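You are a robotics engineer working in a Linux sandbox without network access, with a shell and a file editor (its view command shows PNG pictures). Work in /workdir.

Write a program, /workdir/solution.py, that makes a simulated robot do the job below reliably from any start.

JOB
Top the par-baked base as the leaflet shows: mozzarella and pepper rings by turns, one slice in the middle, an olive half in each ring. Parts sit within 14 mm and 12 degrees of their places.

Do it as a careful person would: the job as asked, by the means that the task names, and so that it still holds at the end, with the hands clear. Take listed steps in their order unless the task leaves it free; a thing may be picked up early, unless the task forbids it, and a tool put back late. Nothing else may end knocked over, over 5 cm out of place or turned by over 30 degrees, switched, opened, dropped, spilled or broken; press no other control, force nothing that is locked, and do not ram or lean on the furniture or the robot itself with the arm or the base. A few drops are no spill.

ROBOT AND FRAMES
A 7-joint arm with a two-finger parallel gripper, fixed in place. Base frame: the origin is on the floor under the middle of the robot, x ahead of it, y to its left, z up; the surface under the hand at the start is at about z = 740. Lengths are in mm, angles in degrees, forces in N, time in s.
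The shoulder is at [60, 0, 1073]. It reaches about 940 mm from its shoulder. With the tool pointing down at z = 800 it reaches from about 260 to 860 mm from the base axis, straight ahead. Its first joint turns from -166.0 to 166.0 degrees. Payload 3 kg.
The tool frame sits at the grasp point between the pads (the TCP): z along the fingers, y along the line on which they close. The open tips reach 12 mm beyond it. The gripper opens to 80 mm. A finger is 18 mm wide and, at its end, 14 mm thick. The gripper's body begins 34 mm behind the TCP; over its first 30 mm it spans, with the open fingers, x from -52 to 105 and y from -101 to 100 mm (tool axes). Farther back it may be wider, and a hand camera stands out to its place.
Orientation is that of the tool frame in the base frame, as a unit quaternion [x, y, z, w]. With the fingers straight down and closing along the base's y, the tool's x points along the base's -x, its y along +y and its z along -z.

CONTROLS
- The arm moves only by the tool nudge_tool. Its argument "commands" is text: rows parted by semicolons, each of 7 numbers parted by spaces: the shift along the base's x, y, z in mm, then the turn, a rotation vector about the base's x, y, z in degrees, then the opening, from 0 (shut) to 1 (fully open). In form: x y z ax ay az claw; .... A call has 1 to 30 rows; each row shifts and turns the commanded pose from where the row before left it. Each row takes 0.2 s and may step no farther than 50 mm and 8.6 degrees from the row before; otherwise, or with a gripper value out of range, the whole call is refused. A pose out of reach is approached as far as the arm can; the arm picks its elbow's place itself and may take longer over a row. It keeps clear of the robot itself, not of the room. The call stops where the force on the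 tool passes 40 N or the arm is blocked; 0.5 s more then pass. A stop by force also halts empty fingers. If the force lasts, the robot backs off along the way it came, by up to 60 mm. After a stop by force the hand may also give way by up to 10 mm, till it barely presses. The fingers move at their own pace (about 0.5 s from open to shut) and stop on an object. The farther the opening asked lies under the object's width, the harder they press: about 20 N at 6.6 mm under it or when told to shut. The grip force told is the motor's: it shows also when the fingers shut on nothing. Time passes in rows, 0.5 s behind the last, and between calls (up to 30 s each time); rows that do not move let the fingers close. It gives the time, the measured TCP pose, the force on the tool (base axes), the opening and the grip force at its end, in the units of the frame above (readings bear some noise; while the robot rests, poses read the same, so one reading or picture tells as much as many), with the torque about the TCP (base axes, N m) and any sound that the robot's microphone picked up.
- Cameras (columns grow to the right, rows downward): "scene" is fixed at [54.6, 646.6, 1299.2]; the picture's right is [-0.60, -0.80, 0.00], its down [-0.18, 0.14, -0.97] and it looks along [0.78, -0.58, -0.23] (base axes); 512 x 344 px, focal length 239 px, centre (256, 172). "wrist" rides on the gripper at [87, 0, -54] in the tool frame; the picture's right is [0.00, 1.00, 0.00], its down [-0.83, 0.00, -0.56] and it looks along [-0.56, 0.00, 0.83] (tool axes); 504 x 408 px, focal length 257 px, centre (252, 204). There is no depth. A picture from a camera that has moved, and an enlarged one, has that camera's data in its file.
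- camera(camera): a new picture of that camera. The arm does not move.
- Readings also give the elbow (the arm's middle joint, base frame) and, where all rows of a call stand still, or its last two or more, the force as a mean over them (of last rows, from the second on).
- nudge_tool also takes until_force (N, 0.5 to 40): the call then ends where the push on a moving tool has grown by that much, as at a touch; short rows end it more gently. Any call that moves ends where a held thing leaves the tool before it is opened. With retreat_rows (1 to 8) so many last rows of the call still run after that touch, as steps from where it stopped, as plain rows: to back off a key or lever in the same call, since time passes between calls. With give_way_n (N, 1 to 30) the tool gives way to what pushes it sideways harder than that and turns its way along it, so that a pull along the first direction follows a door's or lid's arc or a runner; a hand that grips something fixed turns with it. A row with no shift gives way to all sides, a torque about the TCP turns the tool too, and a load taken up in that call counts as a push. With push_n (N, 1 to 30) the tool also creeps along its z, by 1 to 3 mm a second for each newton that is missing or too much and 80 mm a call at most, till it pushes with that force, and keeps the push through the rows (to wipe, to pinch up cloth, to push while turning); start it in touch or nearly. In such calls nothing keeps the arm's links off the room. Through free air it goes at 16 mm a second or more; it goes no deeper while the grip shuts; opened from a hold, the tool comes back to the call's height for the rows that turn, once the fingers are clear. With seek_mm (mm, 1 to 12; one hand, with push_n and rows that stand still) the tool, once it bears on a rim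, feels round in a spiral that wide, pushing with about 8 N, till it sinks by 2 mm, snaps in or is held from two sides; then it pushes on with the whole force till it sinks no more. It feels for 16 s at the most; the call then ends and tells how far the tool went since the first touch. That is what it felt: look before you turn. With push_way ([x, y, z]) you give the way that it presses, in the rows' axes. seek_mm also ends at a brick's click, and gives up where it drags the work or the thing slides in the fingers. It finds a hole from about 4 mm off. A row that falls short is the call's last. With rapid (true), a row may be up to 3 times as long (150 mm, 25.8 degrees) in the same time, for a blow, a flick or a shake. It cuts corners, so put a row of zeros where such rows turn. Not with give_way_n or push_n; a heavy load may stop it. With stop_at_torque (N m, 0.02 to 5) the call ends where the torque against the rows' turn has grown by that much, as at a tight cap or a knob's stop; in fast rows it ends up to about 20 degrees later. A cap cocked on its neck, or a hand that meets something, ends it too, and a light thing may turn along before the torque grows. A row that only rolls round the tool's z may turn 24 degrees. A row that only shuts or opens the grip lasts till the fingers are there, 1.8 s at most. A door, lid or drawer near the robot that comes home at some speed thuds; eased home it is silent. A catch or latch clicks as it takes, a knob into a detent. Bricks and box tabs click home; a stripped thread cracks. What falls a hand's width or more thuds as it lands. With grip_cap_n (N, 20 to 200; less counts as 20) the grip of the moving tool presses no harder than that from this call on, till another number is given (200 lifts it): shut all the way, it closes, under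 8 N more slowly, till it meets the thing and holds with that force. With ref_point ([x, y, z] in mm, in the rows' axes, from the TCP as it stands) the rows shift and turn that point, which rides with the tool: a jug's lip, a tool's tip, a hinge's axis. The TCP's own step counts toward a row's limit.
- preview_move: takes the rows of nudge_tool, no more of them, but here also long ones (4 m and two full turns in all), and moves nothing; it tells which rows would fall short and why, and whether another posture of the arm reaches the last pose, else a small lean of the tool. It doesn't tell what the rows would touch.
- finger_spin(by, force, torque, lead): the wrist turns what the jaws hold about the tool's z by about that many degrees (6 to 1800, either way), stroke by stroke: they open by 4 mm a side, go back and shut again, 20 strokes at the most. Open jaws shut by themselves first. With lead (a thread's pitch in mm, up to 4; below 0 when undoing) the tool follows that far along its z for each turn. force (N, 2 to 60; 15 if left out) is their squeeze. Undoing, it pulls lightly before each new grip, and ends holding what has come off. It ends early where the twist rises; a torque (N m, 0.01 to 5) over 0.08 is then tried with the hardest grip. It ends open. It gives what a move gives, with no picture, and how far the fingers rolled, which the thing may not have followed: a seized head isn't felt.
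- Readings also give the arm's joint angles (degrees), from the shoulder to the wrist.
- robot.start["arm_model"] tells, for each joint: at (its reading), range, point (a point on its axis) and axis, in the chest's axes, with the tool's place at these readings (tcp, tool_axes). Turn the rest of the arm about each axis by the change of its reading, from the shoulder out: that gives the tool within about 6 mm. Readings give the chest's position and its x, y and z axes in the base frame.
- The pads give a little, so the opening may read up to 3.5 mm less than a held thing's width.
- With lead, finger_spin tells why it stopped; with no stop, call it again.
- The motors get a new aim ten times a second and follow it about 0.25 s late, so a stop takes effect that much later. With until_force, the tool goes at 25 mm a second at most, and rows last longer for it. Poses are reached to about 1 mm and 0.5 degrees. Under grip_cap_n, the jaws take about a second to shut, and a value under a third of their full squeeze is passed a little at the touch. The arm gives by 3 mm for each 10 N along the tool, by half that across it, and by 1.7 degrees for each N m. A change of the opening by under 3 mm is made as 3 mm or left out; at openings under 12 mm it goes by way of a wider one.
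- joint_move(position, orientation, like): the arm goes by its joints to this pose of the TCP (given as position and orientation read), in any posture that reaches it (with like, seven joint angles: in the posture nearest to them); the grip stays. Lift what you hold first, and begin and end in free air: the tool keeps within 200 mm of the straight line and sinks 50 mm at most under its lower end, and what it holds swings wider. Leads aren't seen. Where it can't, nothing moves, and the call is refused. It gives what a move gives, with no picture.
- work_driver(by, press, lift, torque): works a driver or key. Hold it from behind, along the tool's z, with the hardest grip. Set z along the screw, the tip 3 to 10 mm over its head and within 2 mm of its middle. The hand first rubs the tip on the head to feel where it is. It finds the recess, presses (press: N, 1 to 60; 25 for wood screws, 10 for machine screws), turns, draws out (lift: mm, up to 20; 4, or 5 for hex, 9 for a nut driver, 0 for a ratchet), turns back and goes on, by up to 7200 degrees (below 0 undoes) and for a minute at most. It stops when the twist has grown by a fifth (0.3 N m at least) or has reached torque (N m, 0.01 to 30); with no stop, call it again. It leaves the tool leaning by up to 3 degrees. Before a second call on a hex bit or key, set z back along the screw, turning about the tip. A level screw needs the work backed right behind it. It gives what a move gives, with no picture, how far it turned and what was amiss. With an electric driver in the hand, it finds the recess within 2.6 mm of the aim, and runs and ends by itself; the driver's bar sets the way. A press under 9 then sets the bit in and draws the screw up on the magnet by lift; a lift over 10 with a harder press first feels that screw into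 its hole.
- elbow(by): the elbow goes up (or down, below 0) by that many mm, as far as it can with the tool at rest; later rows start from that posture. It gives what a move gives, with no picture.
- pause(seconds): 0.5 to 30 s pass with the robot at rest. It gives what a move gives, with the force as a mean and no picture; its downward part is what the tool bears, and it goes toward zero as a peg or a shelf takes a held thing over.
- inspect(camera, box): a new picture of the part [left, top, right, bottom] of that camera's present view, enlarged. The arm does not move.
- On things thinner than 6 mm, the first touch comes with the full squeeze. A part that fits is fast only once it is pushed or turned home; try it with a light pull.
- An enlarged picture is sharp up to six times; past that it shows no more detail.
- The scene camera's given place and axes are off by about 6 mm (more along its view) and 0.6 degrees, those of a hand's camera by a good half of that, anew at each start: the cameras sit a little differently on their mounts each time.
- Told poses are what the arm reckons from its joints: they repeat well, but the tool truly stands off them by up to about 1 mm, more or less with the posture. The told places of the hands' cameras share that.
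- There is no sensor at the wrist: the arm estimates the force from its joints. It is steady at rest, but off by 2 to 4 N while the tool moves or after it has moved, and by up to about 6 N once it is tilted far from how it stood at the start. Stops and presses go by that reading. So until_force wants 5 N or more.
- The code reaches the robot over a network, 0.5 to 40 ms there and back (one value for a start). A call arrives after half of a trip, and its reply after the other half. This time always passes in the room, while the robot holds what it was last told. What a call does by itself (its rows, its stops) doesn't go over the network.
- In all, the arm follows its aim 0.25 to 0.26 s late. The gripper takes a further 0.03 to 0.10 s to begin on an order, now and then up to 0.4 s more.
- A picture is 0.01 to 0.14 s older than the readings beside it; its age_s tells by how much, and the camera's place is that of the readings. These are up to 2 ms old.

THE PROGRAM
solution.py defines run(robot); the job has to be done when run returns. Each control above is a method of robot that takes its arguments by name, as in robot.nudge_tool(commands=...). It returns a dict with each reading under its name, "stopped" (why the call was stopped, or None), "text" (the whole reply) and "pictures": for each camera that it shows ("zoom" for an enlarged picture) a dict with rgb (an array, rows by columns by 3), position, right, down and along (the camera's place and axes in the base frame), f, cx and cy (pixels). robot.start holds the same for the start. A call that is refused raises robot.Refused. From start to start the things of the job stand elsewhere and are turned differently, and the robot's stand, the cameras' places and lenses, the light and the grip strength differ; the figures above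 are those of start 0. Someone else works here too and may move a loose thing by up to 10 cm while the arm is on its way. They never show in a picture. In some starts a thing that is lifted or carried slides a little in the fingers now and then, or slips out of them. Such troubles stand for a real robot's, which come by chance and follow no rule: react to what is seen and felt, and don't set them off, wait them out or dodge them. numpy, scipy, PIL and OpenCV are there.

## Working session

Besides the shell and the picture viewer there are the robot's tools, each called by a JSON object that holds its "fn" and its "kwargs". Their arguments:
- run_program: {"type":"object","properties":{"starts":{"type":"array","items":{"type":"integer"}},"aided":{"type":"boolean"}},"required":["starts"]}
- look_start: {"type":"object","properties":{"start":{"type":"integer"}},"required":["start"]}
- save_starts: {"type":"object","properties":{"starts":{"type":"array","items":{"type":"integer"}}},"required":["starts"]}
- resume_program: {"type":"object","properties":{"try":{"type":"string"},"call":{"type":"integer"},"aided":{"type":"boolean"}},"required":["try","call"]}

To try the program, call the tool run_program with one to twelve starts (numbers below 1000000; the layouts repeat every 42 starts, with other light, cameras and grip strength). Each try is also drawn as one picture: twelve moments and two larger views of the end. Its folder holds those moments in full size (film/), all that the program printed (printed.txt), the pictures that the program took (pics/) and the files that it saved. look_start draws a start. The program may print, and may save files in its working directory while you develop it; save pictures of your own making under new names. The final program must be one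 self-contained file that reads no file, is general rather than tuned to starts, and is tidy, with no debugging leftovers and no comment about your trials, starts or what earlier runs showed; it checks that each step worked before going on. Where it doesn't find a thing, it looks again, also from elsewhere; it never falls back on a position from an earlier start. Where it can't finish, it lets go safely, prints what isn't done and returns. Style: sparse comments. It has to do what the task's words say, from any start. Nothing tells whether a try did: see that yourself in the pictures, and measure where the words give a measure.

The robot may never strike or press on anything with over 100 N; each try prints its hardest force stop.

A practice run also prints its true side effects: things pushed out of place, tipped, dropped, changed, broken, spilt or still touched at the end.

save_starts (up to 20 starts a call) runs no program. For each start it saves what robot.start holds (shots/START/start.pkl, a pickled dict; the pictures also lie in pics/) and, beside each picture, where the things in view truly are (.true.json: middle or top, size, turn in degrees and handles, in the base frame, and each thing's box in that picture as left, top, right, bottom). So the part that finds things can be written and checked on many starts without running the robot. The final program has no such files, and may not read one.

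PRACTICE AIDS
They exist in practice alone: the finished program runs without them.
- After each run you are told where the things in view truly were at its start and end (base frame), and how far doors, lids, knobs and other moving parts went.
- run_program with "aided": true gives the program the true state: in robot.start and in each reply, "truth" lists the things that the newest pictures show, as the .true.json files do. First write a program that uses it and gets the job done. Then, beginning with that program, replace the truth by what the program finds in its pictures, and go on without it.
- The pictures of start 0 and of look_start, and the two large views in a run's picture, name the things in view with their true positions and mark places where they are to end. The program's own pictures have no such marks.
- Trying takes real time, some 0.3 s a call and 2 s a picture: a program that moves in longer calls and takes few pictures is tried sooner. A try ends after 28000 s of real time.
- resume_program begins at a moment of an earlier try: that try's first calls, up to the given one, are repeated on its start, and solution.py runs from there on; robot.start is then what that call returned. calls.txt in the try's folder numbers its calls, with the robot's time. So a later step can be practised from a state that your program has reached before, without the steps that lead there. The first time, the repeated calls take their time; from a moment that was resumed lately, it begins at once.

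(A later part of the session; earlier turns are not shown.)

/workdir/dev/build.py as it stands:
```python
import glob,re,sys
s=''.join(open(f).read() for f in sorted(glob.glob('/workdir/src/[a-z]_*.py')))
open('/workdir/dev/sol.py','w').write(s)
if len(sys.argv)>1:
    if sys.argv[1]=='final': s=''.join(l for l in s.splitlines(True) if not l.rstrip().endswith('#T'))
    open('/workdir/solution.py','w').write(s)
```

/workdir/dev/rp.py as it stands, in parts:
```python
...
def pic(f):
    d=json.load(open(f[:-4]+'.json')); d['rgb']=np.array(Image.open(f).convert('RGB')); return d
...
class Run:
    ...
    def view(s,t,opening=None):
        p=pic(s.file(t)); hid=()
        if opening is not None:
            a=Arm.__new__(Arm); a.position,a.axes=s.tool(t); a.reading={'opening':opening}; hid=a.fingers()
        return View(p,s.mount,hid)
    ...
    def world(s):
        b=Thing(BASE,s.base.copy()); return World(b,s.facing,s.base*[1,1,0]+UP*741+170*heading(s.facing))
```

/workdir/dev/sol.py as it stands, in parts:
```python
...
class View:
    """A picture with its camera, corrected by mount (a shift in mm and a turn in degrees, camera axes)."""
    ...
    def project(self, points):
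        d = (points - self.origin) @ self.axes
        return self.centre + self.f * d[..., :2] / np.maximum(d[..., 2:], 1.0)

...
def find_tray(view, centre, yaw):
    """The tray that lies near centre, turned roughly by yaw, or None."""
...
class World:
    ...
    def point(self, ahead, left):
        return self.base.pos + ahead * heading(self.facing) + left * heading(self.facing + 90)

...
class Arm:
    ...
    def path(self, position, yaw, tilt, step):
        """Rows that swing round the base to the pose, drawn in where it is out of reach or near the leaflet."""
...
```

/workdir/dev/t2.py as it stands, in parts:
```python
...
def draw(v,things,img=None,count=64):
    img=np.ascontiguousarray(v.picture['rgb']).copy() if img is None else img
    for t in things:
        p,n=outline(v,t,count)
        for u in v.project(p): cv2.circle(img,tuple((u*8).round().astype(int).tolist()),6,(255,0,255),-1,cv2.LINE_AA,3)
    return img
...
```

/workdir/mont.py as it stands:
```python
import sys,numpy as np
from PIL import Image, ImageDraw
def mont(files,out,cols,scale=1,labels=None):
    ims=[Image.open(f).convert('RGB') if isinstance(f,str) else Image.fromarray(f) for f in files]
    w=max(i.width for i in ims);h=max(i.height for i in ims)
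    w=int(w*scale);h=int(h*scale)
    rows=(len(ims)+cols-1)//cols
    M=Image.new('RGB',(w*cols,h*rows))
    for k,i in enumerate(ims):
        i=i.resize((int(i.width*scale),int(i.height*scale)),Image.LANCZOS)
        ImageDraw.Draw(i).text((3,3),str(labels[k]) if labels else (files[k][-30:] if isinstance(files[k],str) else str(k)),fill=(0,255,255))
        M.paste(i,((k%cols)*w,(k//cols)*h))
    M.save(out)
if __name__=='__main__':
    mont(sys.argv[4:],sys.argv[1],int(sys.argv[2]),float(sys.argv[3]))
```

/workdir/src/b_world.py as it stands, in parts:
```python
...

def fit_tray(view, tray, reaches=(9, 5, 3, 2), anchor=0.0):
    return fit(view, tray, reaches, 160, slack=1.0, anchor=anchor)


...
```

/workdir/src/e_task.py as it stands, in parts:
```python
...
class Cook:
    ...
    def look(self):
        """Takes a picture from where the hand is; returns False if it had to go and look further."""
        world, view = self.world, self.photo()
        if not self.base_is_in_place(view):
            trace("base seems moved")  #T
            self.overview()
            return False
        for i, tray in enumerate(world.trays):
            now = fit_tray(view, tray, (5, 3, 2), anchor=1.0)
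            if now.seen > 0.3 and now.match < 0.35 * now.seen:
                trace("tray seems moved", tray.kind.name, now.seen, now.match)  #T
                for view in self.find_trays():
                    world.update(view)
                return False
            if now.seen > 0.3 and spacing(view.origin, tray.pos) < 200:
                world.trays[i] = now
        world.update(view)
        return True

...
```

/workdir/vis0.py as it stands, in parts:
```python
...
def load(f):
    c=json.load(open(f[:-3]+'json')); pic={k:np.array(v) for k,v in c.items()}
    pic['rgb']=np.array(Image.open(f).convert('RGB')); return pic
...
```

```bash
cd /workdir; ls runs | tail -15; ls runs/023_start48/pics | head -40; head -30 runs/023_start48/trace.txt; cat dev/rp.py; cat pics.py; cat dev/lay.py
```

```text
022_start1
022_start18
022_start27
022_start41
022_start5
023_start44
023_start45
023_start46
023_start48
023_start49
023_start50
023_start51
023_start52
023_start53
023_start54
000_scene.json
000_scene.png
000_wrist.json
000_wrist.png
001_scene.json
001_scene.png
003_wrist.json
003_wrist.png
006_wrist.json
006_wrist.png
008_wrist.json
008_wrist.png
011_wrist.json
011_wrist.png
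013_wrist.json
013_wrist.png
016_wrist.json
016_wrist.png
018_wrist.json
018_wrist.png
021_wrist.json
021_wrist.png
024_wrist.json
024_wrist.png
026_wrist.json
026_wrist.png
031_wrist.json
031_wrist.png
033_wrist.json
033_wrist.png
036_wrist.json
036_wrist.png
040_wrist.json
040_wrist.png
043_wrist.json
043_wrist.png
045_wrist.json
045_wrist.png
050_wrist.json
050_wrist.png
 27.9 mount [ 5.   0.3 -2.9 -0.5 -0.1  0.3] base [550.8 453.8 759. ] facing 45.0 [5, 4, 4] 1
 51.2 pick mozzarella slice [334.1 569.  740. ] yaw 0 m0.98  grip 82/0 w57/43.0 c0.0 now [ 0.  -0.9] 1.00/1.00
 53.3    STOP stopped in row 7: the force on the tool changed by as much as was asked; the commanded pose now lies on the row's line, as far along as the tool got [333.9 568.8 756.1] [334.1 569.  754.3] [-1.7, 0.1, 1.0]
 60.3 pick mozzarella slice [394.2 631.3 740. ] yaw 0 m1.00  grip 82/0 w57/43.0 c0.0 now [-1.  -1.4] 0.89/1.00
 69.0 pick mozzarella slice [306.6 655.2 740. ] yaw 0 m0.95  grip 82/0 w57/43.0 c0.0 now [ 0.1 -0.2] 0.89/1.00
 78.3 pick mozzarella slice [393.5 631.  740. ] yaw 0 m1.00  grip 60/0 w57/43.0 c0.1 now [ 0.8 -0.6] 0.88/1.00
 87.4 pick mozzarella slice [334.6 570.2 740. ] yaw 0 m1.00  grip 60/0 w57/43.0 c0.1 now [-0.5 -0.5] 1.00/1.00
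 89.4    STOP stopped in row 7: the force on the tool changed by as much as was asked; the commanded pose now lies on the row's line, as far along as the tool got [334.7 569.5 756.2] [334.6 570.2 754.3] [-0.5, 1.2, 1.1]
 96.9 pick mozzarella slice [335.3 571.  740. ] yaw 0 m0.98  grip 105/0 w57/43.0 c0.1 now [-0.1 -0.5] 0.98/1.00
105.8 pick mozzarella slice [394.7 632.1 740. ] yaw -0 m1.00  grip 105/0 w57/43.0 c0.1 now [-0.3 -0.8] 1.00/1.00
108.8    STOP stopped in row 3: the force on the tool changed by as much as was asked; the commanded pose now lies on the row's line, as far along as the tool got [395.4 632.  756.1] [394.7 632.1 754.3] [-0.6, 0.0, -0.2]
114.6 pick mozzarella slice [394.5 631.8 740. ] yaw -0 m1.00  grip 128/0 w57/43.0 c0.1 now [0.4 0. ] 0.98/1.00
117.5    STOP stopped in row 2: the force on the tool changed by as much as was asked; the commanded pose now lies on the row's line, as far along as the tool got [394.6 632.4 756.2] [394.5 631.8 754.3] [0.3, 1.3, 0.1]
123.0 pick mozzarella slice [394.6 632.1 740. ] yaw -0 m1.00  grip 150/0 w57/43.0 c0.2 now [ 0.9 -0.5] 1.00/1.00
125.0    STOP stopped in row 7: the force on the tool changed by as much as was asked; the commanded pose now lies on the row's line, as far along as the tool got [394.  631.4 756.4] [394.6 632.1 754.3] [-0.5, 1.7, -0.3]
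132.3 pick mozzarella slice [395.3 632.5 740. ] yaw -0 m0.97  grip 172/0 w57/43.0 c0.3 now [0.6 0.3] 0.98/1.00
135.5    STOP stopped in row 4: the force on the tool changed by as much as was asked; the commanded pose now lies on the row's line, as far along as the tool got [395.7 632.8 756.4] [395.3 632.5 754.3] [-0.7, 1.2, 0.2]
144.5 pick mozzarella slice [395.  633.3 740. ] yaw -0 m0.94  grip 38/0 w57/43.0 c0.1 now [-0.1 -0.5] 0.88/1.00
153.4 pick mozzarella slice [395.5 633.1 740. ] yaw -0 m0.92  grip 15/0 w57/43.0 c0.2 now [-0.7  0.1] 0.89/1.00
162.7 pick mozzarella slice [335.5 572.5 740. ] yaw 0 m1.00  grip 38/0 w57/43.0 c0.1 now [-0.8  0.2] 0.84/1.00
164.8    STOP stopped in row 7: the force on the tool changed by as much as was asked; the commanded pose now lies on the row's line, as far along as the tool got [335.3 572.1 756.1] [335.5 572.5 754.3] [0.1, 0.4, 0.9]
171.3 pick mozzarella slice [308.5 659.3 740. ] yaw -0 m0.98  grip 60/0 w57/43.0 c0.1 now [-0.1 -0.5] 0.88/1.00
180.8 pick mozzarella slice [308.3 659.5 740. ] yaw -0 m0.92  grip 105/0 w57/43.0 c0.1 now [-0.2 -1. ] 0.80/1.00
182.8    STOP stopped in row 7: the force on the tool changed by as much as was asked; the commanded pose now lies on the row's line, as far along as the tool got [308.2 659.5 756.5] [308.3 659.5 754.3] [-0.4, 2.2, 0.8]
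189.8 pick mozzarella slice [308.6 659.8 740. ] yaw -0 m0.92  grip 128/0 w57/43.0 c0.1 now [-0.1 -1. ] 0.88/1.00
202.8 pick pepper ring [729.7 308.1 744. ] yaw -17 m1.00  grip 28/0 w58/42.0 c0.2 now [-4.6  0.3] 0.88/1.00
207.1   shut w43.8 F7.1
208.6   hand [ 5.2  3.1 14.3] yaw 0.0 m0.52/0.64 sw-0.8 True w43.9 F6.8
211.6   hand [ 4.   2.6 14.3] yaw -1.5 m0.52/0.64 sw-0.5 True w43.9 F7.0
213.6   put [497.  507.5 759. ] drop 8.5 yaw 90 [0.1 0.7 0.4]
import sys,json,numpy as np,re
sys.path[:0]=['/workdir','/workdir/dev']
from PIL import Image
from pics import pictures
from sol import *
import sol
def pic(f):
    d=json.load(open(f[:-4]+'.json')); d['rgb']=np.array(Image.open(f).convert('RGB')); return d
def nums(s): return np.array([float(x) for x in re.findall(r'-?\d+\.?\d*(?:e-?\d+)?',s)])
class Run:
    def __init__(s,name):
        import glob
        s.dir=glob.glob('/workdir/runs/'+name)[0]; s.P=pictures(name); s.T=open(s.dir+'/trace.txt').read().splitlines()
        n=nums([l for l in s.T if 'mount' in l][0]); s.mount=n[1:7]; s.base=n[7:10]; s.facing=n[10]
    def file(s,t): return min(s.P,key=lambda p:abs(p[0]-t))[1]
    def view(s,t,opening=None):
        p=pic(s.file(t)); hid=()
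        if opening is not None:
            a=Arm.__new__(Arm); a.position,a.axes=s.tool(t); a.reading={'opening':opening}; hid=a.fingers()
        return View(p,s.mount,hid)
    def tool(s,t):
        p=pic(s.file(t)); C=np.array([p['right'],p['down'],p['along']]).T
        al=CAMERA_ALONG/np.linalg.norm(CAMERA_ALONG); r=np.array([0,1.,0]); Ct=np.array([r,np.cross(al,r),al]).T
        ax=C@Ct.T; return np.array(p['position'])-ax@CAMERA,ax
    def world(s):
        b=Thing(BASE,s.base.copy()); return World(b,s.facing,s.base*[1,1,0]+UP*741+170*heading(s.facing))
import sys,glob,os
from mont import mont
def pictures(run):
    d=glob.glob('/workdir/runs/'+run)[0]
    ts=[float(l.split()[1]) for l in open(d+'/calls.txt') if 'camera' in l or 'inspect' in l]
    fs=sorted((f for f in glob.glob(d+'/pics/*.png') if not os.path.basename(f).startswith('000')),key=lambda f:int(os.path.basename(f).split('_')[0]))
    return list(zip(ts,fs))
if __name__=='__main__':
    P=pictures(sys.argv[1]); sel=[]
    for a in sys.argv[5:]:
        if '-' in a: lo,hi=map(float,a.split('-')); sel+=[p for p in P if lo<=p[0]<=hi]
        else: sel.append(min(P,key=lambda p:abs(p[0]-float(a))))
    mont([f for t,f in sel],sys.argv[2],int(sys.argv[3]),float(sys.argv[4]),['%.1f %s'%(t,os.path.basename(f)) for t,f in sel])
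from t3 import *
import pickle
L=pickle.load(open('layouts.pkl','rb'))
class FA: yaw=0.
def world(s):
    T=L[s]; b=[t for t in T if 'base' in t['name']][0]; trs=[t for t in T if 'tray' in t['name']]
    ang=b['yaw']+90; B=Thing(BASE,np.array(b['centre'])); W=World(B,ang,B.pos*[1,1,0]+UP*TABLE+170*heading(ang))
    W.trays=[Thing(TRAYS['black' in t['name']],np.array([*t['centre'][:2],740.]),t['yaw']+90) for t in trs]
    W.parts=[tthing(t) for t in T if t['name'] in KN]; FA.yaw=ang
    return W
def plot(W,c,half=190,marks=()):
    P=grid(c,0.,half,half,1.0); H=W.heights(P); im=np.clip((H-738)*7,0,255).astype(np.uint8)[::-1,::-1]
    im=np.ascontiguousarray(np.stack([im]*3,-1))
    for p,col in marks: cv2.circle(im,(int(half-(p[1]-c[1])),int(half-(p[0]-c[0]))),1,col,-1)
    return im
if __name__=='__main__':
    from mont import mont
    ims=[]
    for s in (1,5,18,4,6,15):
        W=world(s); t=[t for t in W.trays if t.kind is TRAYS[0]][0]; m=[]
        for p in W.parts:
            if p.kind is RING:
                g=plan_grip(W,FA,p)
                if not g or g.cost>3: print(s,p.pos,round(p.yaw),'local',t.local(p.pos).round(0),round(wrap(p.yaw-t.yaw,90)),'r',round(np.hypot(*p.pos[:2])),g and round(g.cost,1)); m.append((p.pos,(255,0,0)))
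        ims.append(plot(W,t.pos,marks=m))
    mont(ims,'/tmp/m.png',3,1.1,[1,5,18,4,6,15])
```

```bash
cd /workdir; python3 pics.py 023_start48 /tmp/m.png 3 0.9 0-22; cat dev/t6.py; cat dev/t3.py | head -40; ls dev
```

```text
from t3 import *; from t2 import draw; from mont import mont
import pickle,time
M=pickle.load(open('mounts.pkl','rb'))
np.set_printoptions(linewidth=200,precision=1,suppress=True)
ims=[];lab=[]
for r in runs():
    V,K=views(r); v=mk(V[0],M[r]); B=find_base(v); W=World(B,*find_leaflet(v,B))
    W.trays=[find_tray(mk(V[i],M[r]),W.point(0,s*275),W.facing) for i,s in((1,-1),(10,1))]
    T=[tthing(t) for t in K if t['name'] in KN]; s=r[-7:]; t0=time.time(); keep=[]
    for i in range(14):
        v=mk(V[i],M[r]); W.parts=[]; W.update(v); bad=[]
        for p in W.parts:
            t=min((t for t in T if t.kind is p.kind),key=lambda t:spacing(t.pos,p.pos))
            if spacing(t.pos,p.pos)>3.5 or abs(t.pos[2]-p.pos[2])>.5: bad.append(p); s+=' [%d F %s %.1f dz%.1f m%.2f]'%(i,p.kind.name[:3],spacing(t.pos,p.pos),p.pos[2]-t.pos[2],p.match)
        for t in T:
            f=fit(v,t,(1.5,))
            if f.seen>.97 and spacing(t.pos,v.origin)<1.3*(v.origin[2]-750) and not any(spacing(t.pos,p.pos)<5 for p in W.parts): bad.append(t); s+=' [%d miss %s m%.2f c%d]'%(i,t.kind.name[:3],fit(v,t).match,has_colour(v,t))
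        if bad:
            im=draw(v,bad); im[np.isnan(v.image(redness))]//=2; ims.append(im); lab.append('%s %d'%(r[-7:],i))
    t1=time.time()-t0
    W.parts=[]
    for i in range(14): W.update(mk(V[i],M[r]))
    print(s,len(W.parts),'max %.1f'%max(min(spacing(t.pos,p.pos) for t in T if t.kind is p.kind) for p in W.parts),'%.1fs'%t1)
if ims: mont(ims[:20],'/tmp/m.png',5,.75,lab)
from t1 import *
def fingers(p,q,w):
    R=Rotation.from_quat(q); out=[]
    for s in(1,-1):
        for xs,ys,zs in (((-10.5,10.5),(-0.5,16),(-10,13.5)),):
            out.append(np.array(p)+R.apply([[x,s*(w/2+y),z] for x in xs for y in ys for z in zs]))
        pts=[[x,s*(w/2+y),z] for z,xs,ys in((-6,(-11,11),(6,19)),(-36,(-14,14),(12,30))) for x in xs for y in ys]
        out.append(np.array(p)+R.apply(pts))
    return out
def mk(pic,mount=np.zeros(6)): l=pic['log']; return View(pic,mount,fingers(l['tcp'],l['q'],l['opening']))
def calibrate(obs):
    # obs: (picture, id, pixel, z, weight)
    ids=sorted({o[1] for o in obs}); x0=np.zeros(6+2*len(ids))
    for o in obs: x0[6+2*ids.index(o[1]):][:2]=o[5]
    def res(x):
        vs={}; out=[x[:6]/[4,4,4,.4,.4,.4]]
        for pic,i,px,z,w,_ in obs:
            if id(pic) not in vs: vs[id(pic)]=View(pic,x[:6])
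            k=6+2*ids.index(i); out.append((vs[id(pic)].project(np.array([x[k],x[k+1],z]))-px)*w)
        return np.concatenate(out)
    r=least_squares(res,x0,loss='soft_l1',f_scale=1.5)
    return r.x[:6],np.sqrt(np.mean(r.fun[6:]**2))
def observe(V,K,kinds,idx,mount):
    obs=[]
    for i in idx:
        v=mk(V[i],mount)
        for j,t in enumerate(K):
            if KN.get(t['name']) not in kinds: continue
            t=tthing(t); u=v.project(t.pos)
            if not(20<u[0]<484 and 20<u[1]<390): continue
            f=fit(v,fit(v,t,(10,6,3)))
            if f.match>.7:
                c=f.pos+UP*5; obs.append((V[i],j,v.project(c),c[2],1/(0.5+0.4*v.scale(c)),c[:2]))
    return obs
if __name__=='__main__':
  np.set_printoptions(linewidth=200,precision=1,suppress=True)
  import pickle; M={}
  E={k.name:[] for k in TOPPINGS}
  for r in runs():
    V,K=views(r); m=np.zeros(6)
build.py
collect.py
data.py
ends.py
lay.py
layouts.pkl
mounts.pkl
rp.py
sol.py
t1.py
t10.py
t11.py
t12.py
t13.py
t14.py
t15.py
t2.py
t3.py
t4.py
t5.py
t6.py
t7.py
t8.py
t9.py
```

View /tmp/m.png

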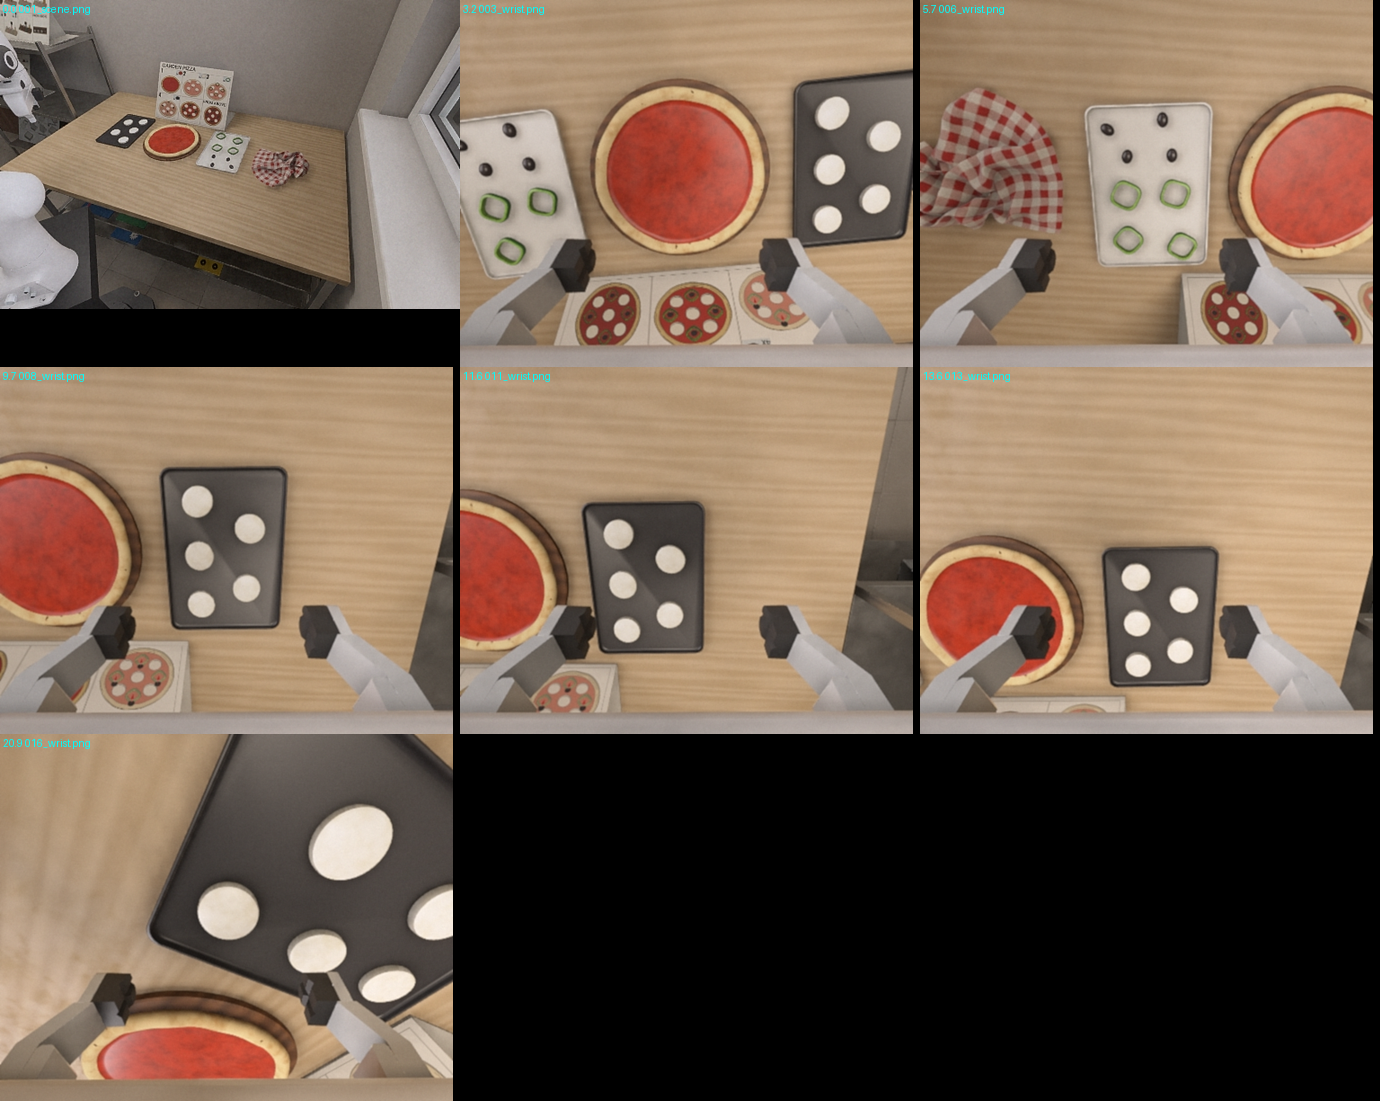

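```bash
cd /workdir/dev; cat > t16.py <<'E'
from rp import *
from t2 import draw; from mont import mont
R=Run('023_start48'); W=R.world(); ims=[]
for t,c in((5.7,(0,-275)),(9.7,(0,275)),(11.6,(-50,340)),(13.6,(-120,250))):
    v=R.view(t,80); v=View(v.picture,np.zeros(6),v.hidden_by)
    tr=find_tray(v,W.point(*c),W.facing); print(t,tr and (tr.kind.name,tr.pos.round(1),round(tr.yaw,1),tr.match,tr.seen,tr.swell))
    if tr: ims.append(draw(v,[tr]))
mont(ims,'/tmp/m.png',2,1.4,list('abcd'))
E
python3 t16.py; cat t2.py | head -30
```

```text
5.7 ('white tray', array([755.1, 272. , 740. ]), np.float64(47.2), np.float64(0.99375), np.float64(1.0), np.float64(-1.491467267006785))
9.7 None
11.6 None
13.6 None
from t1 import *; from mont import mont
def draw(v,things,img=None,count=64):
    img=np.ascontiguousarray(v.picture['rgb']).copy() if img is None else img
    for t in things:
        p,n=outline(v,t,count)
        for u in v.project(p): cv2.circle(img,tuple((u*8).round().astype(int).tolist()),6,(255,0,255),-1,cv2.LINE_AA,3)
    return img
if __name__=='__main__':
  ims=[]
  for r in [runs()[i] for i in (1,4,10)]:
    V,K=views(r)
    for kind,i in ((RING,9),(OLIVE,3),(SLICE,12)):
        v=View(V[i]); T=[tthing(t) for t in K if KN.get(t['name']) is kind]
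        t=min(T,key=lambda t:np.linalg.norm(v.project(t.pos)-[252,204]))
        f=fit(v,fit_any_yaw(v,t)); im=draw(v,[f])
        if kind is SLICE:
            u=v.project(f.pos).astype(int); im=cv2.resize(im[u[1]-51:u[1]+51,u[0]-63:u[0]+63],(504,408),interpolation=cv2.INTER_CUBIC)
        ims.append(im)
  mont(ims,'/tmp/m.png',3,1)
```

View /tmp/m.png

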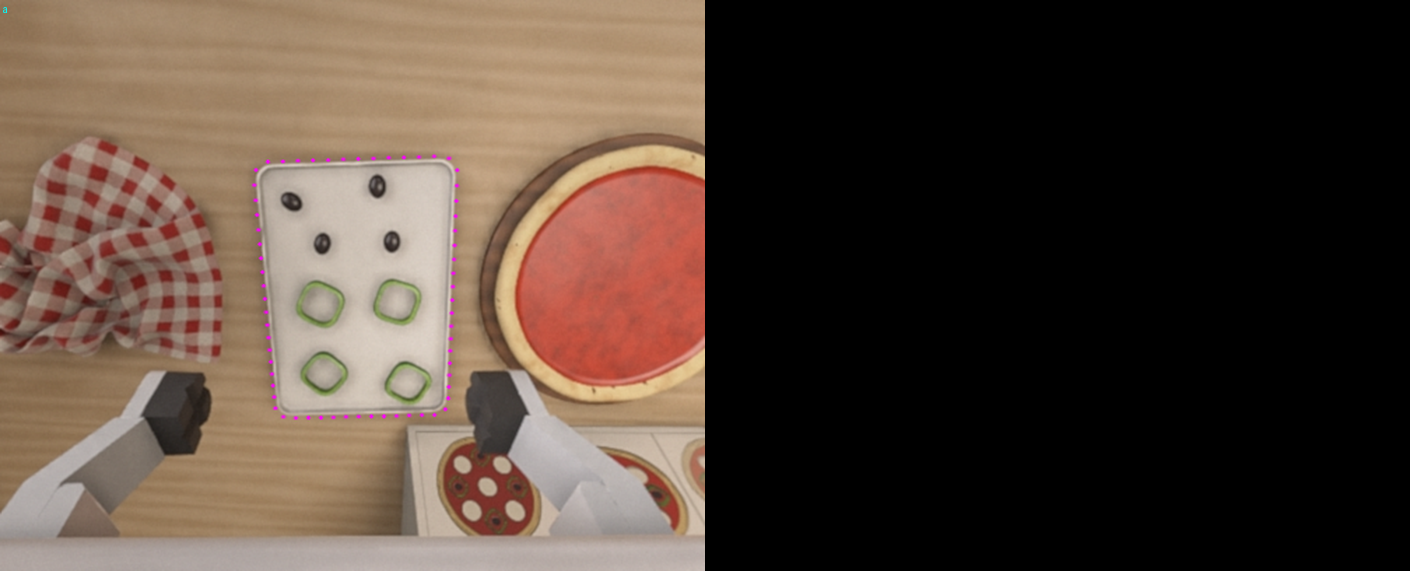

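```bash
cd /workdir/dev; cat > t16.py <<'E'
from rp import *
from t2 import draw; from mont import mont
R=Run('023_start48'); W=R.world(); ims=[]
old=sol.fit_tray
def ft(view,tray,*a,**k):
    r=old(view,tray,*a,**k); print('   ',tray.kind.name,tray.pos.round(1),round(tray.yaw,1),'->',r.pos.round(1),round(r.yaw,1),r.match,r.seen,r.swell); ims.append(draw(view,[r])); return r
sol.fit_tray=ft
for t,c in((9.7,(0,275)),(11.6,(-50,340))):
    v=R.view(t,80); v=View(v.picture,np.zeros(6),v.hidden_by)
    tr=find_tray(v,W.point(*c),W.facing); print(t,tr and (tr.kind.name,tr.pos.round(1),round(tr.yaw,1),tr.match,tr.seen,tr.swell))
mont(ims,'/tmp/m.png',2,1.4,list('abcd'))
E
python3 t16.py; python3 - <<'E'
import json,glob
for s in (6,):
  for f in glob.glob('/workdir/shots/%d/pics/*.true.json'%s):
    d=json.load(open(f))
    for t in (d if isinstance(d,list) else d.get('things',d)):
        if 'tray' in t['name']: print(f,t)
E
```

```text
    white tray [364.8 648.3 740. ] 45.0 -> [362.7 650.2 740. ] 45.5 0.19375 1.0 -0.033339869438669074
    black tray [364.8 648.3 740. ] 45.0 -> [365.8 651.1 740. ] 45.8 0.0 1.0 0.0
9.7 None
    white tray [362.  648.3 740. ] 45.0 -> [360.3 649.4 740. ] 45.3 0.19375 0.90625 -0.020642377227505487
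    black tray [362.  648.3 740. ] 45.0 -> [362.8 651.2 740. ] 46.0 0.0 0.9 0.0
11.6 None
/workdir/shots/6/pics/000_wrist.true.json {'name': 'white tray', 'centre': [756.0, 278.0, 745.0], 'size': [190.0, 270.0, 11.0], 'yaw': -43.0, 'tilt': 0, 'foot_top_z': [740.0, 751.0], 'box': [288, 155, 476, 290]}
/workdir/shots/6/pics/000_scene.true.json {'name': 'white tray', 'centre': [756.0, 278.0, 745.0], 'size': [190.0, 270.0, 11.0], 'yaw': -43.0, 'tilt': 0, 'foot_top_z': [740.0, 751.0], 'box': [348, 189, 401, 229]}
```

View /tmp/m.png

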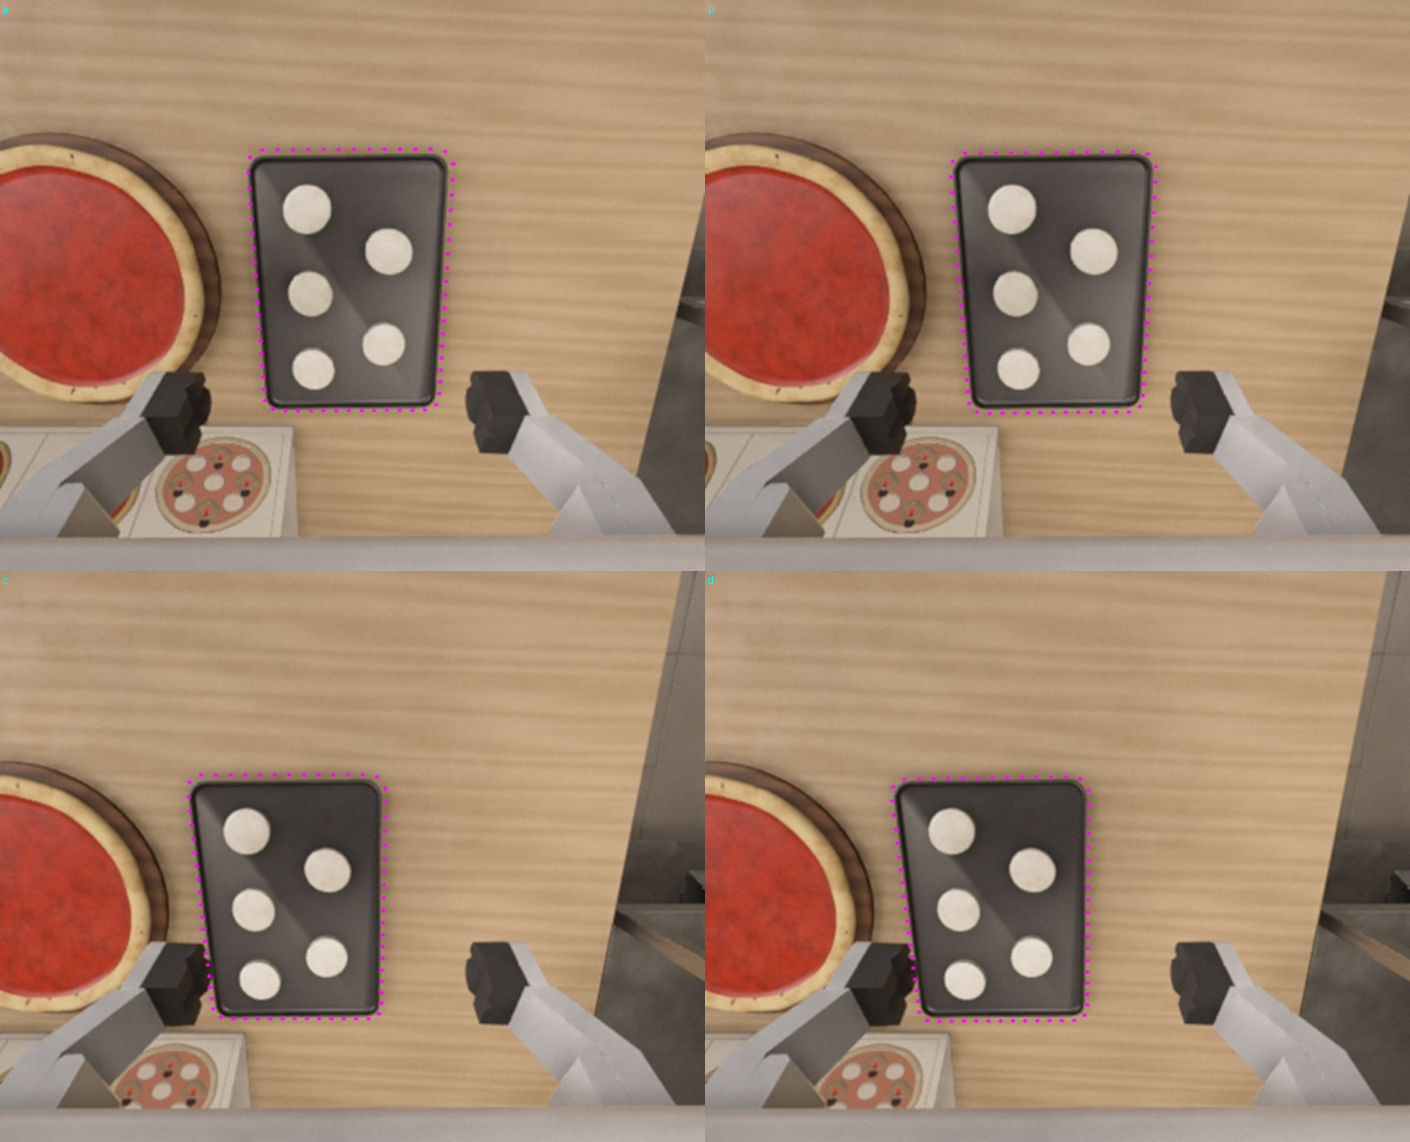

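```bash
cd /workdir/dev; cat > t16.py <<'E'
from rp import *
import glob,os
old=sol.fit_tray
for reaches in ((9,5,3,2),(9,6,4.5)):
  sol.fit_tray=lambda v,t,r=reaches,anchor=0.:old(v,t,r,anchor)
  print(reaches)
  for d in sorted(glob.glob('/workdir/runs/02[0-9]_*')):
    n=os.path.basename(d)
    R=Run(n); W=R.world(); s=n
    ws=[p for p in R.P if 'wrist' in p[1] and p[0]<16]
    for side in (-1,1):
        c=W.point(0,side*275)
        def off(p):
            v=View(pic(p[1])); return np.linalg.norm(v.project(c)-v.centre)
        t=min(ws,key=off)[0]
        v=R.view(t,80); v=View(v.picture,np.zeros(6),v.hidden_by)
        tr=find_tray(v,c,W.facing); s+=' | '+(tr and '%s m%.2f/%.2f sw%.1f'%(tr.kind.name[:5],tr.match,tr.seen,tr.swell) or 'NONE')
    print(s,R.mount)
E
python3 t16.py
```

```text
(9, 5, 3, 2)Traceback (most recent call last):
  File "/workdir/dev/t16.py", line 9, in <module>
    R=Run(n); W=R.world(); s=n
  File "/workdir/dev/rp.py", line 13, in __init__
    s.dir=glob.glob('/workdir/runs/'+name)[0]; s.P=pictures(name); s.T=open(s.dir+'/trace.txt').read().splitlines()
                                                                       ~~~~^^^^^^^^^^^^^^^^^^^^
FileNotFoundError: [Errno 2] No such file or directory: '/workdir/runs/020_start0/trace.txt'
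```

```bash
cd /workdir/dev; sed -i 's/02\[0-9\]_/02[1-9]_/' t16.py; python3 t16.py
```

```text
(9, 5, 3, 2)
021_start14 | white m0.74/1.00 sw2.6 | black m1.00/1.00 sw1.1 [ 1.7 -0.3  5.8 -0.2 -0.2  0.2]
021_start16 | white m1.00/1.00 sw-0.9 | black m0.55/1.00 sw-2.4 [ 1.2  1.  -3.6 -0.2  0.1  0.1]
021_start18 | white m1.00/1.00 sw1.9 | black m1.00/1.00 sw0.1 [ 3.  -2.6  4.2 -0.3  0.3  0.3]
021_start20 | white m1.00/1.00 sw-0.2 | black m0.85/1.00 sw-2.4 [ 3.1 -5.2 -4.9  0.  -0.3 -0.1]
022_start1 | white m0.98/1.00 sw2.4 | black m1.00/1.00 sw0.4 [ 0.3  4.6  6.2 -0.1  0.2 -0.1]
022_start18 | white m1.00/1.00 sw1.8 | black m1.00/1.00 sw0.1 [ 3.  -2.4  4.3 -0.2  0.3  0.3]
022_start27 | white m1.00/1.00 sw-0.8 | white m0.69/1.00 sw-1.9 [ 0.9 -1.5 -5.8  0.1 -0.2  0.5]
022_start41 | white m1.00/1.00 sw1.0 | black m1.00/1.00 sw-0.5 [-0.2 -1.9  0.3  0.1 -0.2  0. ]
022_start5 | white m1.00/1.00 sw1.8 | black m0.97/0.97 sw-0.0 [ 0.9 -0.9  2.1  0.1  0.3 -0.1]
023_start44 | white m1.00/1.00 sw1.7 | black m1.00/1.00 sw-0.1 [ 1.5  1.   3.7  0.2 -0.   0.1]
023_start45 | white m1.00/1.00 sw-0.8 | white m0.59/1.00 sw-1.5 [-0.5  1.6 -4.9 -0.1  0.1  0.1]
023_start46 | white m1.00/1.00 sw1.5 | black m1.00/1.00 sw-0.1 [ 3.1  0.5  2.3  0.  -0.2  0.2]
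023_start48 | white m0.99/1.00 sw-1.5 | NONE [ 5.   0.3 -2.9 -0.5 -0.1  0.3]
023_start49 | white m1.00/1.00 sw2.2 | black m1.00/1.00 sw0.0 [-1.7  0.4  4.9 -0.1 -0.1  0. ]
023_start50 | white m0.57/1.00 sw2.6 | black m0.99/1.00 sw1.5 [-2.9 -3.8  6.4  0.1  0.  -0.3]
023_start51 | white m1.00/1.00 sw1.0 | black m1.00/1.00 sw-0.7 [ 2.  -0.4  0.9 -0.  -0.2  0.3]
023_start52 | white m0.57/1.00 sw2.6 | black m0.99/0.99 sw1.0 [-2.6 -1.5  6.5 -0.  -0.2  0.3]
023_start53 | white m1.00/1.00 sw1.0 | black m0.96/1.00 sw-0.5 [ 2.7 -1.3  1.9 -0.3  0.1  0. ]
023_start54 | white m1.00/1.00 sw0.3 | black m1.00/1.00 sw-1.9 [ 1.   0.2 -1.6 -0.2 -0.2  0.1]
(9, 6, 4.5)
021_start14 | white m1.00/1.00 sw2.8 | black m1.00/1.00 sw1.1 [ 1.7 -0.3  5.8 -0.2 -0.2  0.2]
021_start16 | white m1.00/1.00 sw-0.9 | black m0.98/1.00 sw-2.8 [ 1.2  1.  -3.6 -0.2  0.1  0.1]
021_start18 | white m1.00/1.00 sw1.9 | black m1.00/1.00 sw0.1 [ 3.  -2.6  4.2 -0.3  0.3  0.3]
021_start20 | white m1.00/1.00 sw-0.2 | black m0.99/1.00 sw-2.5 [ 3.1 -5.2 -4.9  0.  -0.3 -0.1]
022_start1 | white m1.00/1.00 sw2.4 | black m1.00/1.00 sw0.3 [ 0.3  4.6  6.2 -0.1  0.2 -0.1]
022_start18 | white m1.00/1.00 sw1.8 | black m1.00/1.00 sw0.1 [ 3.  -2.4  4.3 -0.2  0.3  0.3]
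022_start27 | white m1.00/1.00 sw-0.8 | black m0.98/1.00 sw-2.7 [ 0.9 -1.5 -5.8  0.1 -0.2  0.5]
022_start41 | white m1.00/1.00 sw1.0 | black m1.00/1.00 sw-0.5 [-0.2 -1.9  0.3  0.1 -0.2  0. ]
022_start5 | white m1.00/1.00 sw1.8 | black m0.97/0.97 sw-0.0 [ 0.9 -0.9  2.1  0.1  0.3 -0.1]
023_start44 | white m1.00/1.00 sw1.7 | black m1.00/1.00 sw-0.1 [ 1.5  1.   3.7  0.2 -0.   0.1]
023_start45 | white m1.00/1.00 sw-0.8 | black m0.98/1.00 sw-2.8 [-0.5  1.6 -4.9 -0.1  0.1  0.1]
023_start46 | white m1.00/1.00 sw1.5 | black m1.00/1.00 sw-0.1 [ 3.1  0.5  2.3  0.  -0.2  0.2]
023_start48 | white m1.00/1.00 sw-1.5 | black m0.96/1.00 sw-3.8 [ 5.   0.3 -2.9 -0.5 -0.1  0.3]
023_start49 | white m1.00/1.00 sw2.2 | black m1.00/1.00 sw0.0 [-1.7  0.4  4.9 -0.1 -0.1  0. ]
023_start50 | white m1.00/1.00 sw2.9 | black m0.99/1.00 sw1.5 [-2.9 -3.8  6.4  0.1  0.  -0.3]
023_start51 | white m1.00/1.00 sw1.0 | black m1.00/1.00 sw-0.7 [ 2.  -0.4  0.9 -0.  -0.2  0.3]
023_start52 | white m1.00/1.00 sw2.9 | black m0.99/0.99 sw1.0 [-2.6 -1.5  6.5 -0.  -0.2  0.3]
023_start53 | white m1.00/1.00 sw1.0 | black m0.96/1.00 sw-0.5 [ 2.7 -1.3  1.9 -0.3  0.1  0. ]
023_start54 | white m1.00/1.00 sw0.3 | black m1.00/1.00 sw-1.9 [ 1.   0.2 -1.6 -0.2 -0.2  0.1]
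```

```bash
cd /workdir; sed -i 's/def fit_tray(view, tray, reaches=(9, 5, 3, 2), anchor=0.0)/def fit_tray(view, tray, reaches=(10, 7, 5.5), anchor=0.0)/' src/b_world.py; sed -i 's/fit_tray(view, tray, (5, 3, 2), anchor=1.0)/fit_tray(view, tray, (6, 4, 3), anchor=1.0)/' src/e_task.py; cd dev; python3 build.py; cd ..; grep -n "pick\|push\|mount" runs/023_start52/trace.txt | head -12;  grep -n "push\|mount" runs/023_start49/trace.txt | head -4; python3 - <<'E'
import pickle,numpy as np
L=pickle.load(open('/workdir/dev/layouts.pkl','rb'))
for s in range(42):
    if s not in L: print(s,'-'); continue
    T=L[s]; print(s,len(T),[ (t['name'][:5],[int(c) for c in t['centre'][:2]],t['yaw']) for t in T if 'tray' in t['name'] or 'base' in t['name']], 'rmax %.0f'%max([np.hypot(t['centre'][0]-60,t['centre'][1]) for t in T if any(k in t['name'] for k in('slice','ring','olive'))] or [0]))
E
```

```text
1: 27.5 mount [-2.6 -1.5  6.5 -0.  -0.2  0.3] base [412.2 595.3 759. ] facing 43.1 [5, 4, 4] 2
2: 47.6 pick mozzarella slice [173.6 706.7 744. ] yaw 0 m0.98  grip 98/0 w57/43.0 c0.0 now [-0.1  0.3] 0.97/1.00
8: 67.5 pick mozzarella slice [151.7 794.4 744. ] yaw 0 m0.86  grip 90/5 w57/43.0 c0.8 now [0.1 0.1] 0.86/1.00
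14: 87.3 pick mozzarella slice [237.  763.2 744. ] yaw 0 m1.00  grip 90/0 w57/43.0 c0.4 now [-0.4  0.1] 0.89/1.00
20:109.2 pick mozzarella slice [216.5 851.8 744. ] yaw -0 m1.00  grip 248/-40 w57/43.0 c1.9 now [8.1 3.5] 0.03/1.00
21:114.7 pick mozzarella slice [301.  819.8 744. ] yaw -0 m1.00  grip 255/-30 w57/43.0 c1.6 now [-0.2 -0.2] 1.00/1.00
27:132.8 push mozzarella slice [269.5 871.1 744. ] None
28:134.9 push mozzarella slice [269.5 870.9 744. ] None
29:137.4 push mozzarella slice [269.7 871.2 744. ] None
30:139.9 push mozzarella slice [269.5 871.5 744. ] None
31:142.1 push mozzarella slice [269.7 871.3 744. ] None
32:144.7 push mozzarella slice [269.6 871.1 744. ] None
1: 21.4 mount [-1.7  0.4  4.9 -0.1 -0.1  0. ] base [712.5 -70.2 759. ] facing 0.5 [5, 4, 4] 2
50:185.7 push pepper ring [ 817.3 -404.9  744. ] None
51:188.2 push pepper ring [ 817.2 -404.9  744. ] None
52:190.8 push pepper ring [ 816.5 -404.7  744. ] None
0 17 [('par-b', [712, -20], -90.0), ('white', [717, -290], -90.0), ('black', [734, 259], -90.0)] rmax 812
1 19 [('par-b', [419, -518], -135.0), ('white', [241, -720], -137.0), ('black', [613, -330], -135.0)] rmax 860
2 18 [('par-b', [712, -20], -90.0), ('black', [718, 250], -83.0), ('white', [717, -290], -90.0)] rmax 812
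3 17 [('par-b', [662, -20], -90.0), ('white', [678, -301], -94.0), ('black', [664, 265], -77.0)] rmax 781
4 19 [('white', [716, -189], -88.0), ('par-b', [712, 80], -90.0), ('black', [709, 355], -98.0)] rmax 798
5 16 [('par-b', [412, 595], -45.0), ('white', [610, 423], -46.0)] rmax 867
6 21 [('white', [756, 278], -43.0), ('par-b', [553, 454], -45.0), ('black', [367, 657], -44.0)] rmax 843
7 9 [] rmax 859
8 15 [('par-b', [662, -70], -90.0)] rmax 804
9 19 [('white', [667, -240], -90.0), ('par-b', [662, 30], -90.0), ('black', [674, 316], -90.0)] rmax 764
10 16 [('par-b', [412, 595], -45.0), ('black', [210, 793], -48.0)] rmax 865
11 14 [('white', [752, 263], -50.0)] rmax 834
12 19 [('black', [705, 271], -88.0), ('par-b', [712, -20], -90.0), ('white', [717, -292], -88.0)] rmax 813
13 20 [('par-b', [482, 525], -45.0), ('white', [677, 337], -45.0), ('black', [301, 725], -39.0)] rmax 844
14 19 [('par-b', [662, 80], -90.0), ('black', [668, 342], -86.0), ('white', [667, -190], -102.0)] rmax 761
15 19 [('black', [662, 268], -88.0), ('par-b', [662, -20], -90.0), ('white', [680, -282], -91.0)] rmax 793
16 13 [('white', [685, 340], -45.0), ('par-b', [482, 525], -45.0)] rmax 804
17 15 [('par-b', [662, -20], -90.0), ('black', [681, 264], -89.0)] rmax 767
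18 19 [('black', [656, 267], -86.0), ('par-b', [662, -20], -90.0), ('white', [672, -294], -84.0)] rmax 800
19 13 [] rmax 873
20 19 [('par-b', [662, -70], -90.0), ('white', [667, -340], -90.0), ('black', [680, 204], -92.0)] rmax 789
21 19 [('par-b', [412, 595], -45.0), ('white', [613, 407], -43.0), ('black', [220, 784], -43.0)] rmax 858
22 13 [] rmax 814
23 13 [] rmax 822
24 19 [('black', [660, 251], -85.0), ('par-b', [662, -20], -90.0), ('white', [670, -291], -87.0)] rmax 769
25 16 [('par-b', [553, 454], -45.0), ('black', [370, 653], -41.0)] rmax 851
26 16 [('black', [713, 206], -89.0), ('par-b', [712, -70], -90.0)] rmax 835
27 14 [('white', [667, -340], -90.0)] rmax 789
28 15 [('par-b', [662, 30], -90.0), ('black', [668, 312], -85.0)] rmax 772
29 16 [('par-b', [662, -70], -90.0), ('white', [673, -337], -87.0)] rmax 793
30 15 [('par-b', [712, -20], -90.0)] rmax 821
31 16 [('par-b', [662, 30], -90.0), ('black', [668, 305], -87.0)] rmax 746
32 15 [('par-b', [712, 80], -90.0)] rmax 835
33 19 [('par-b', [662, -20], -90.0), ('white', [679, -283], -93.0), ('black', [662, 259], -87.0)] rmax 775
34 16 [('par-b', [662, 30], -90.0), ('white', [680, -254], -92.0)] rmax 764
35 15 [('par-b', [662, -20], -90.0)] rmax 767
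36 17 [('par-b', [662, 80], -90.0), ('black', [658, 360], -91.0), ('white', [674, -209], -88.0)] rmax 756
37 19 [('black', [671, 246], -85.0), ('par-b', [662, -20], -90.0), ('white', [667, -290], -90.0)] rmax 767
38 10 [('black', [674, 344], -91.0)] rmax 762
39 13 [] rmax 836
40 16 [('par-b', [662, -20], -90.0), ('black', [666, 249], -88.0)] rmax 776
41 19 [('par-b', [412, 595], -45.0), ('black', [220, 781], -41.0), ('white', [609, 409], -42.0)] rmax 855
```

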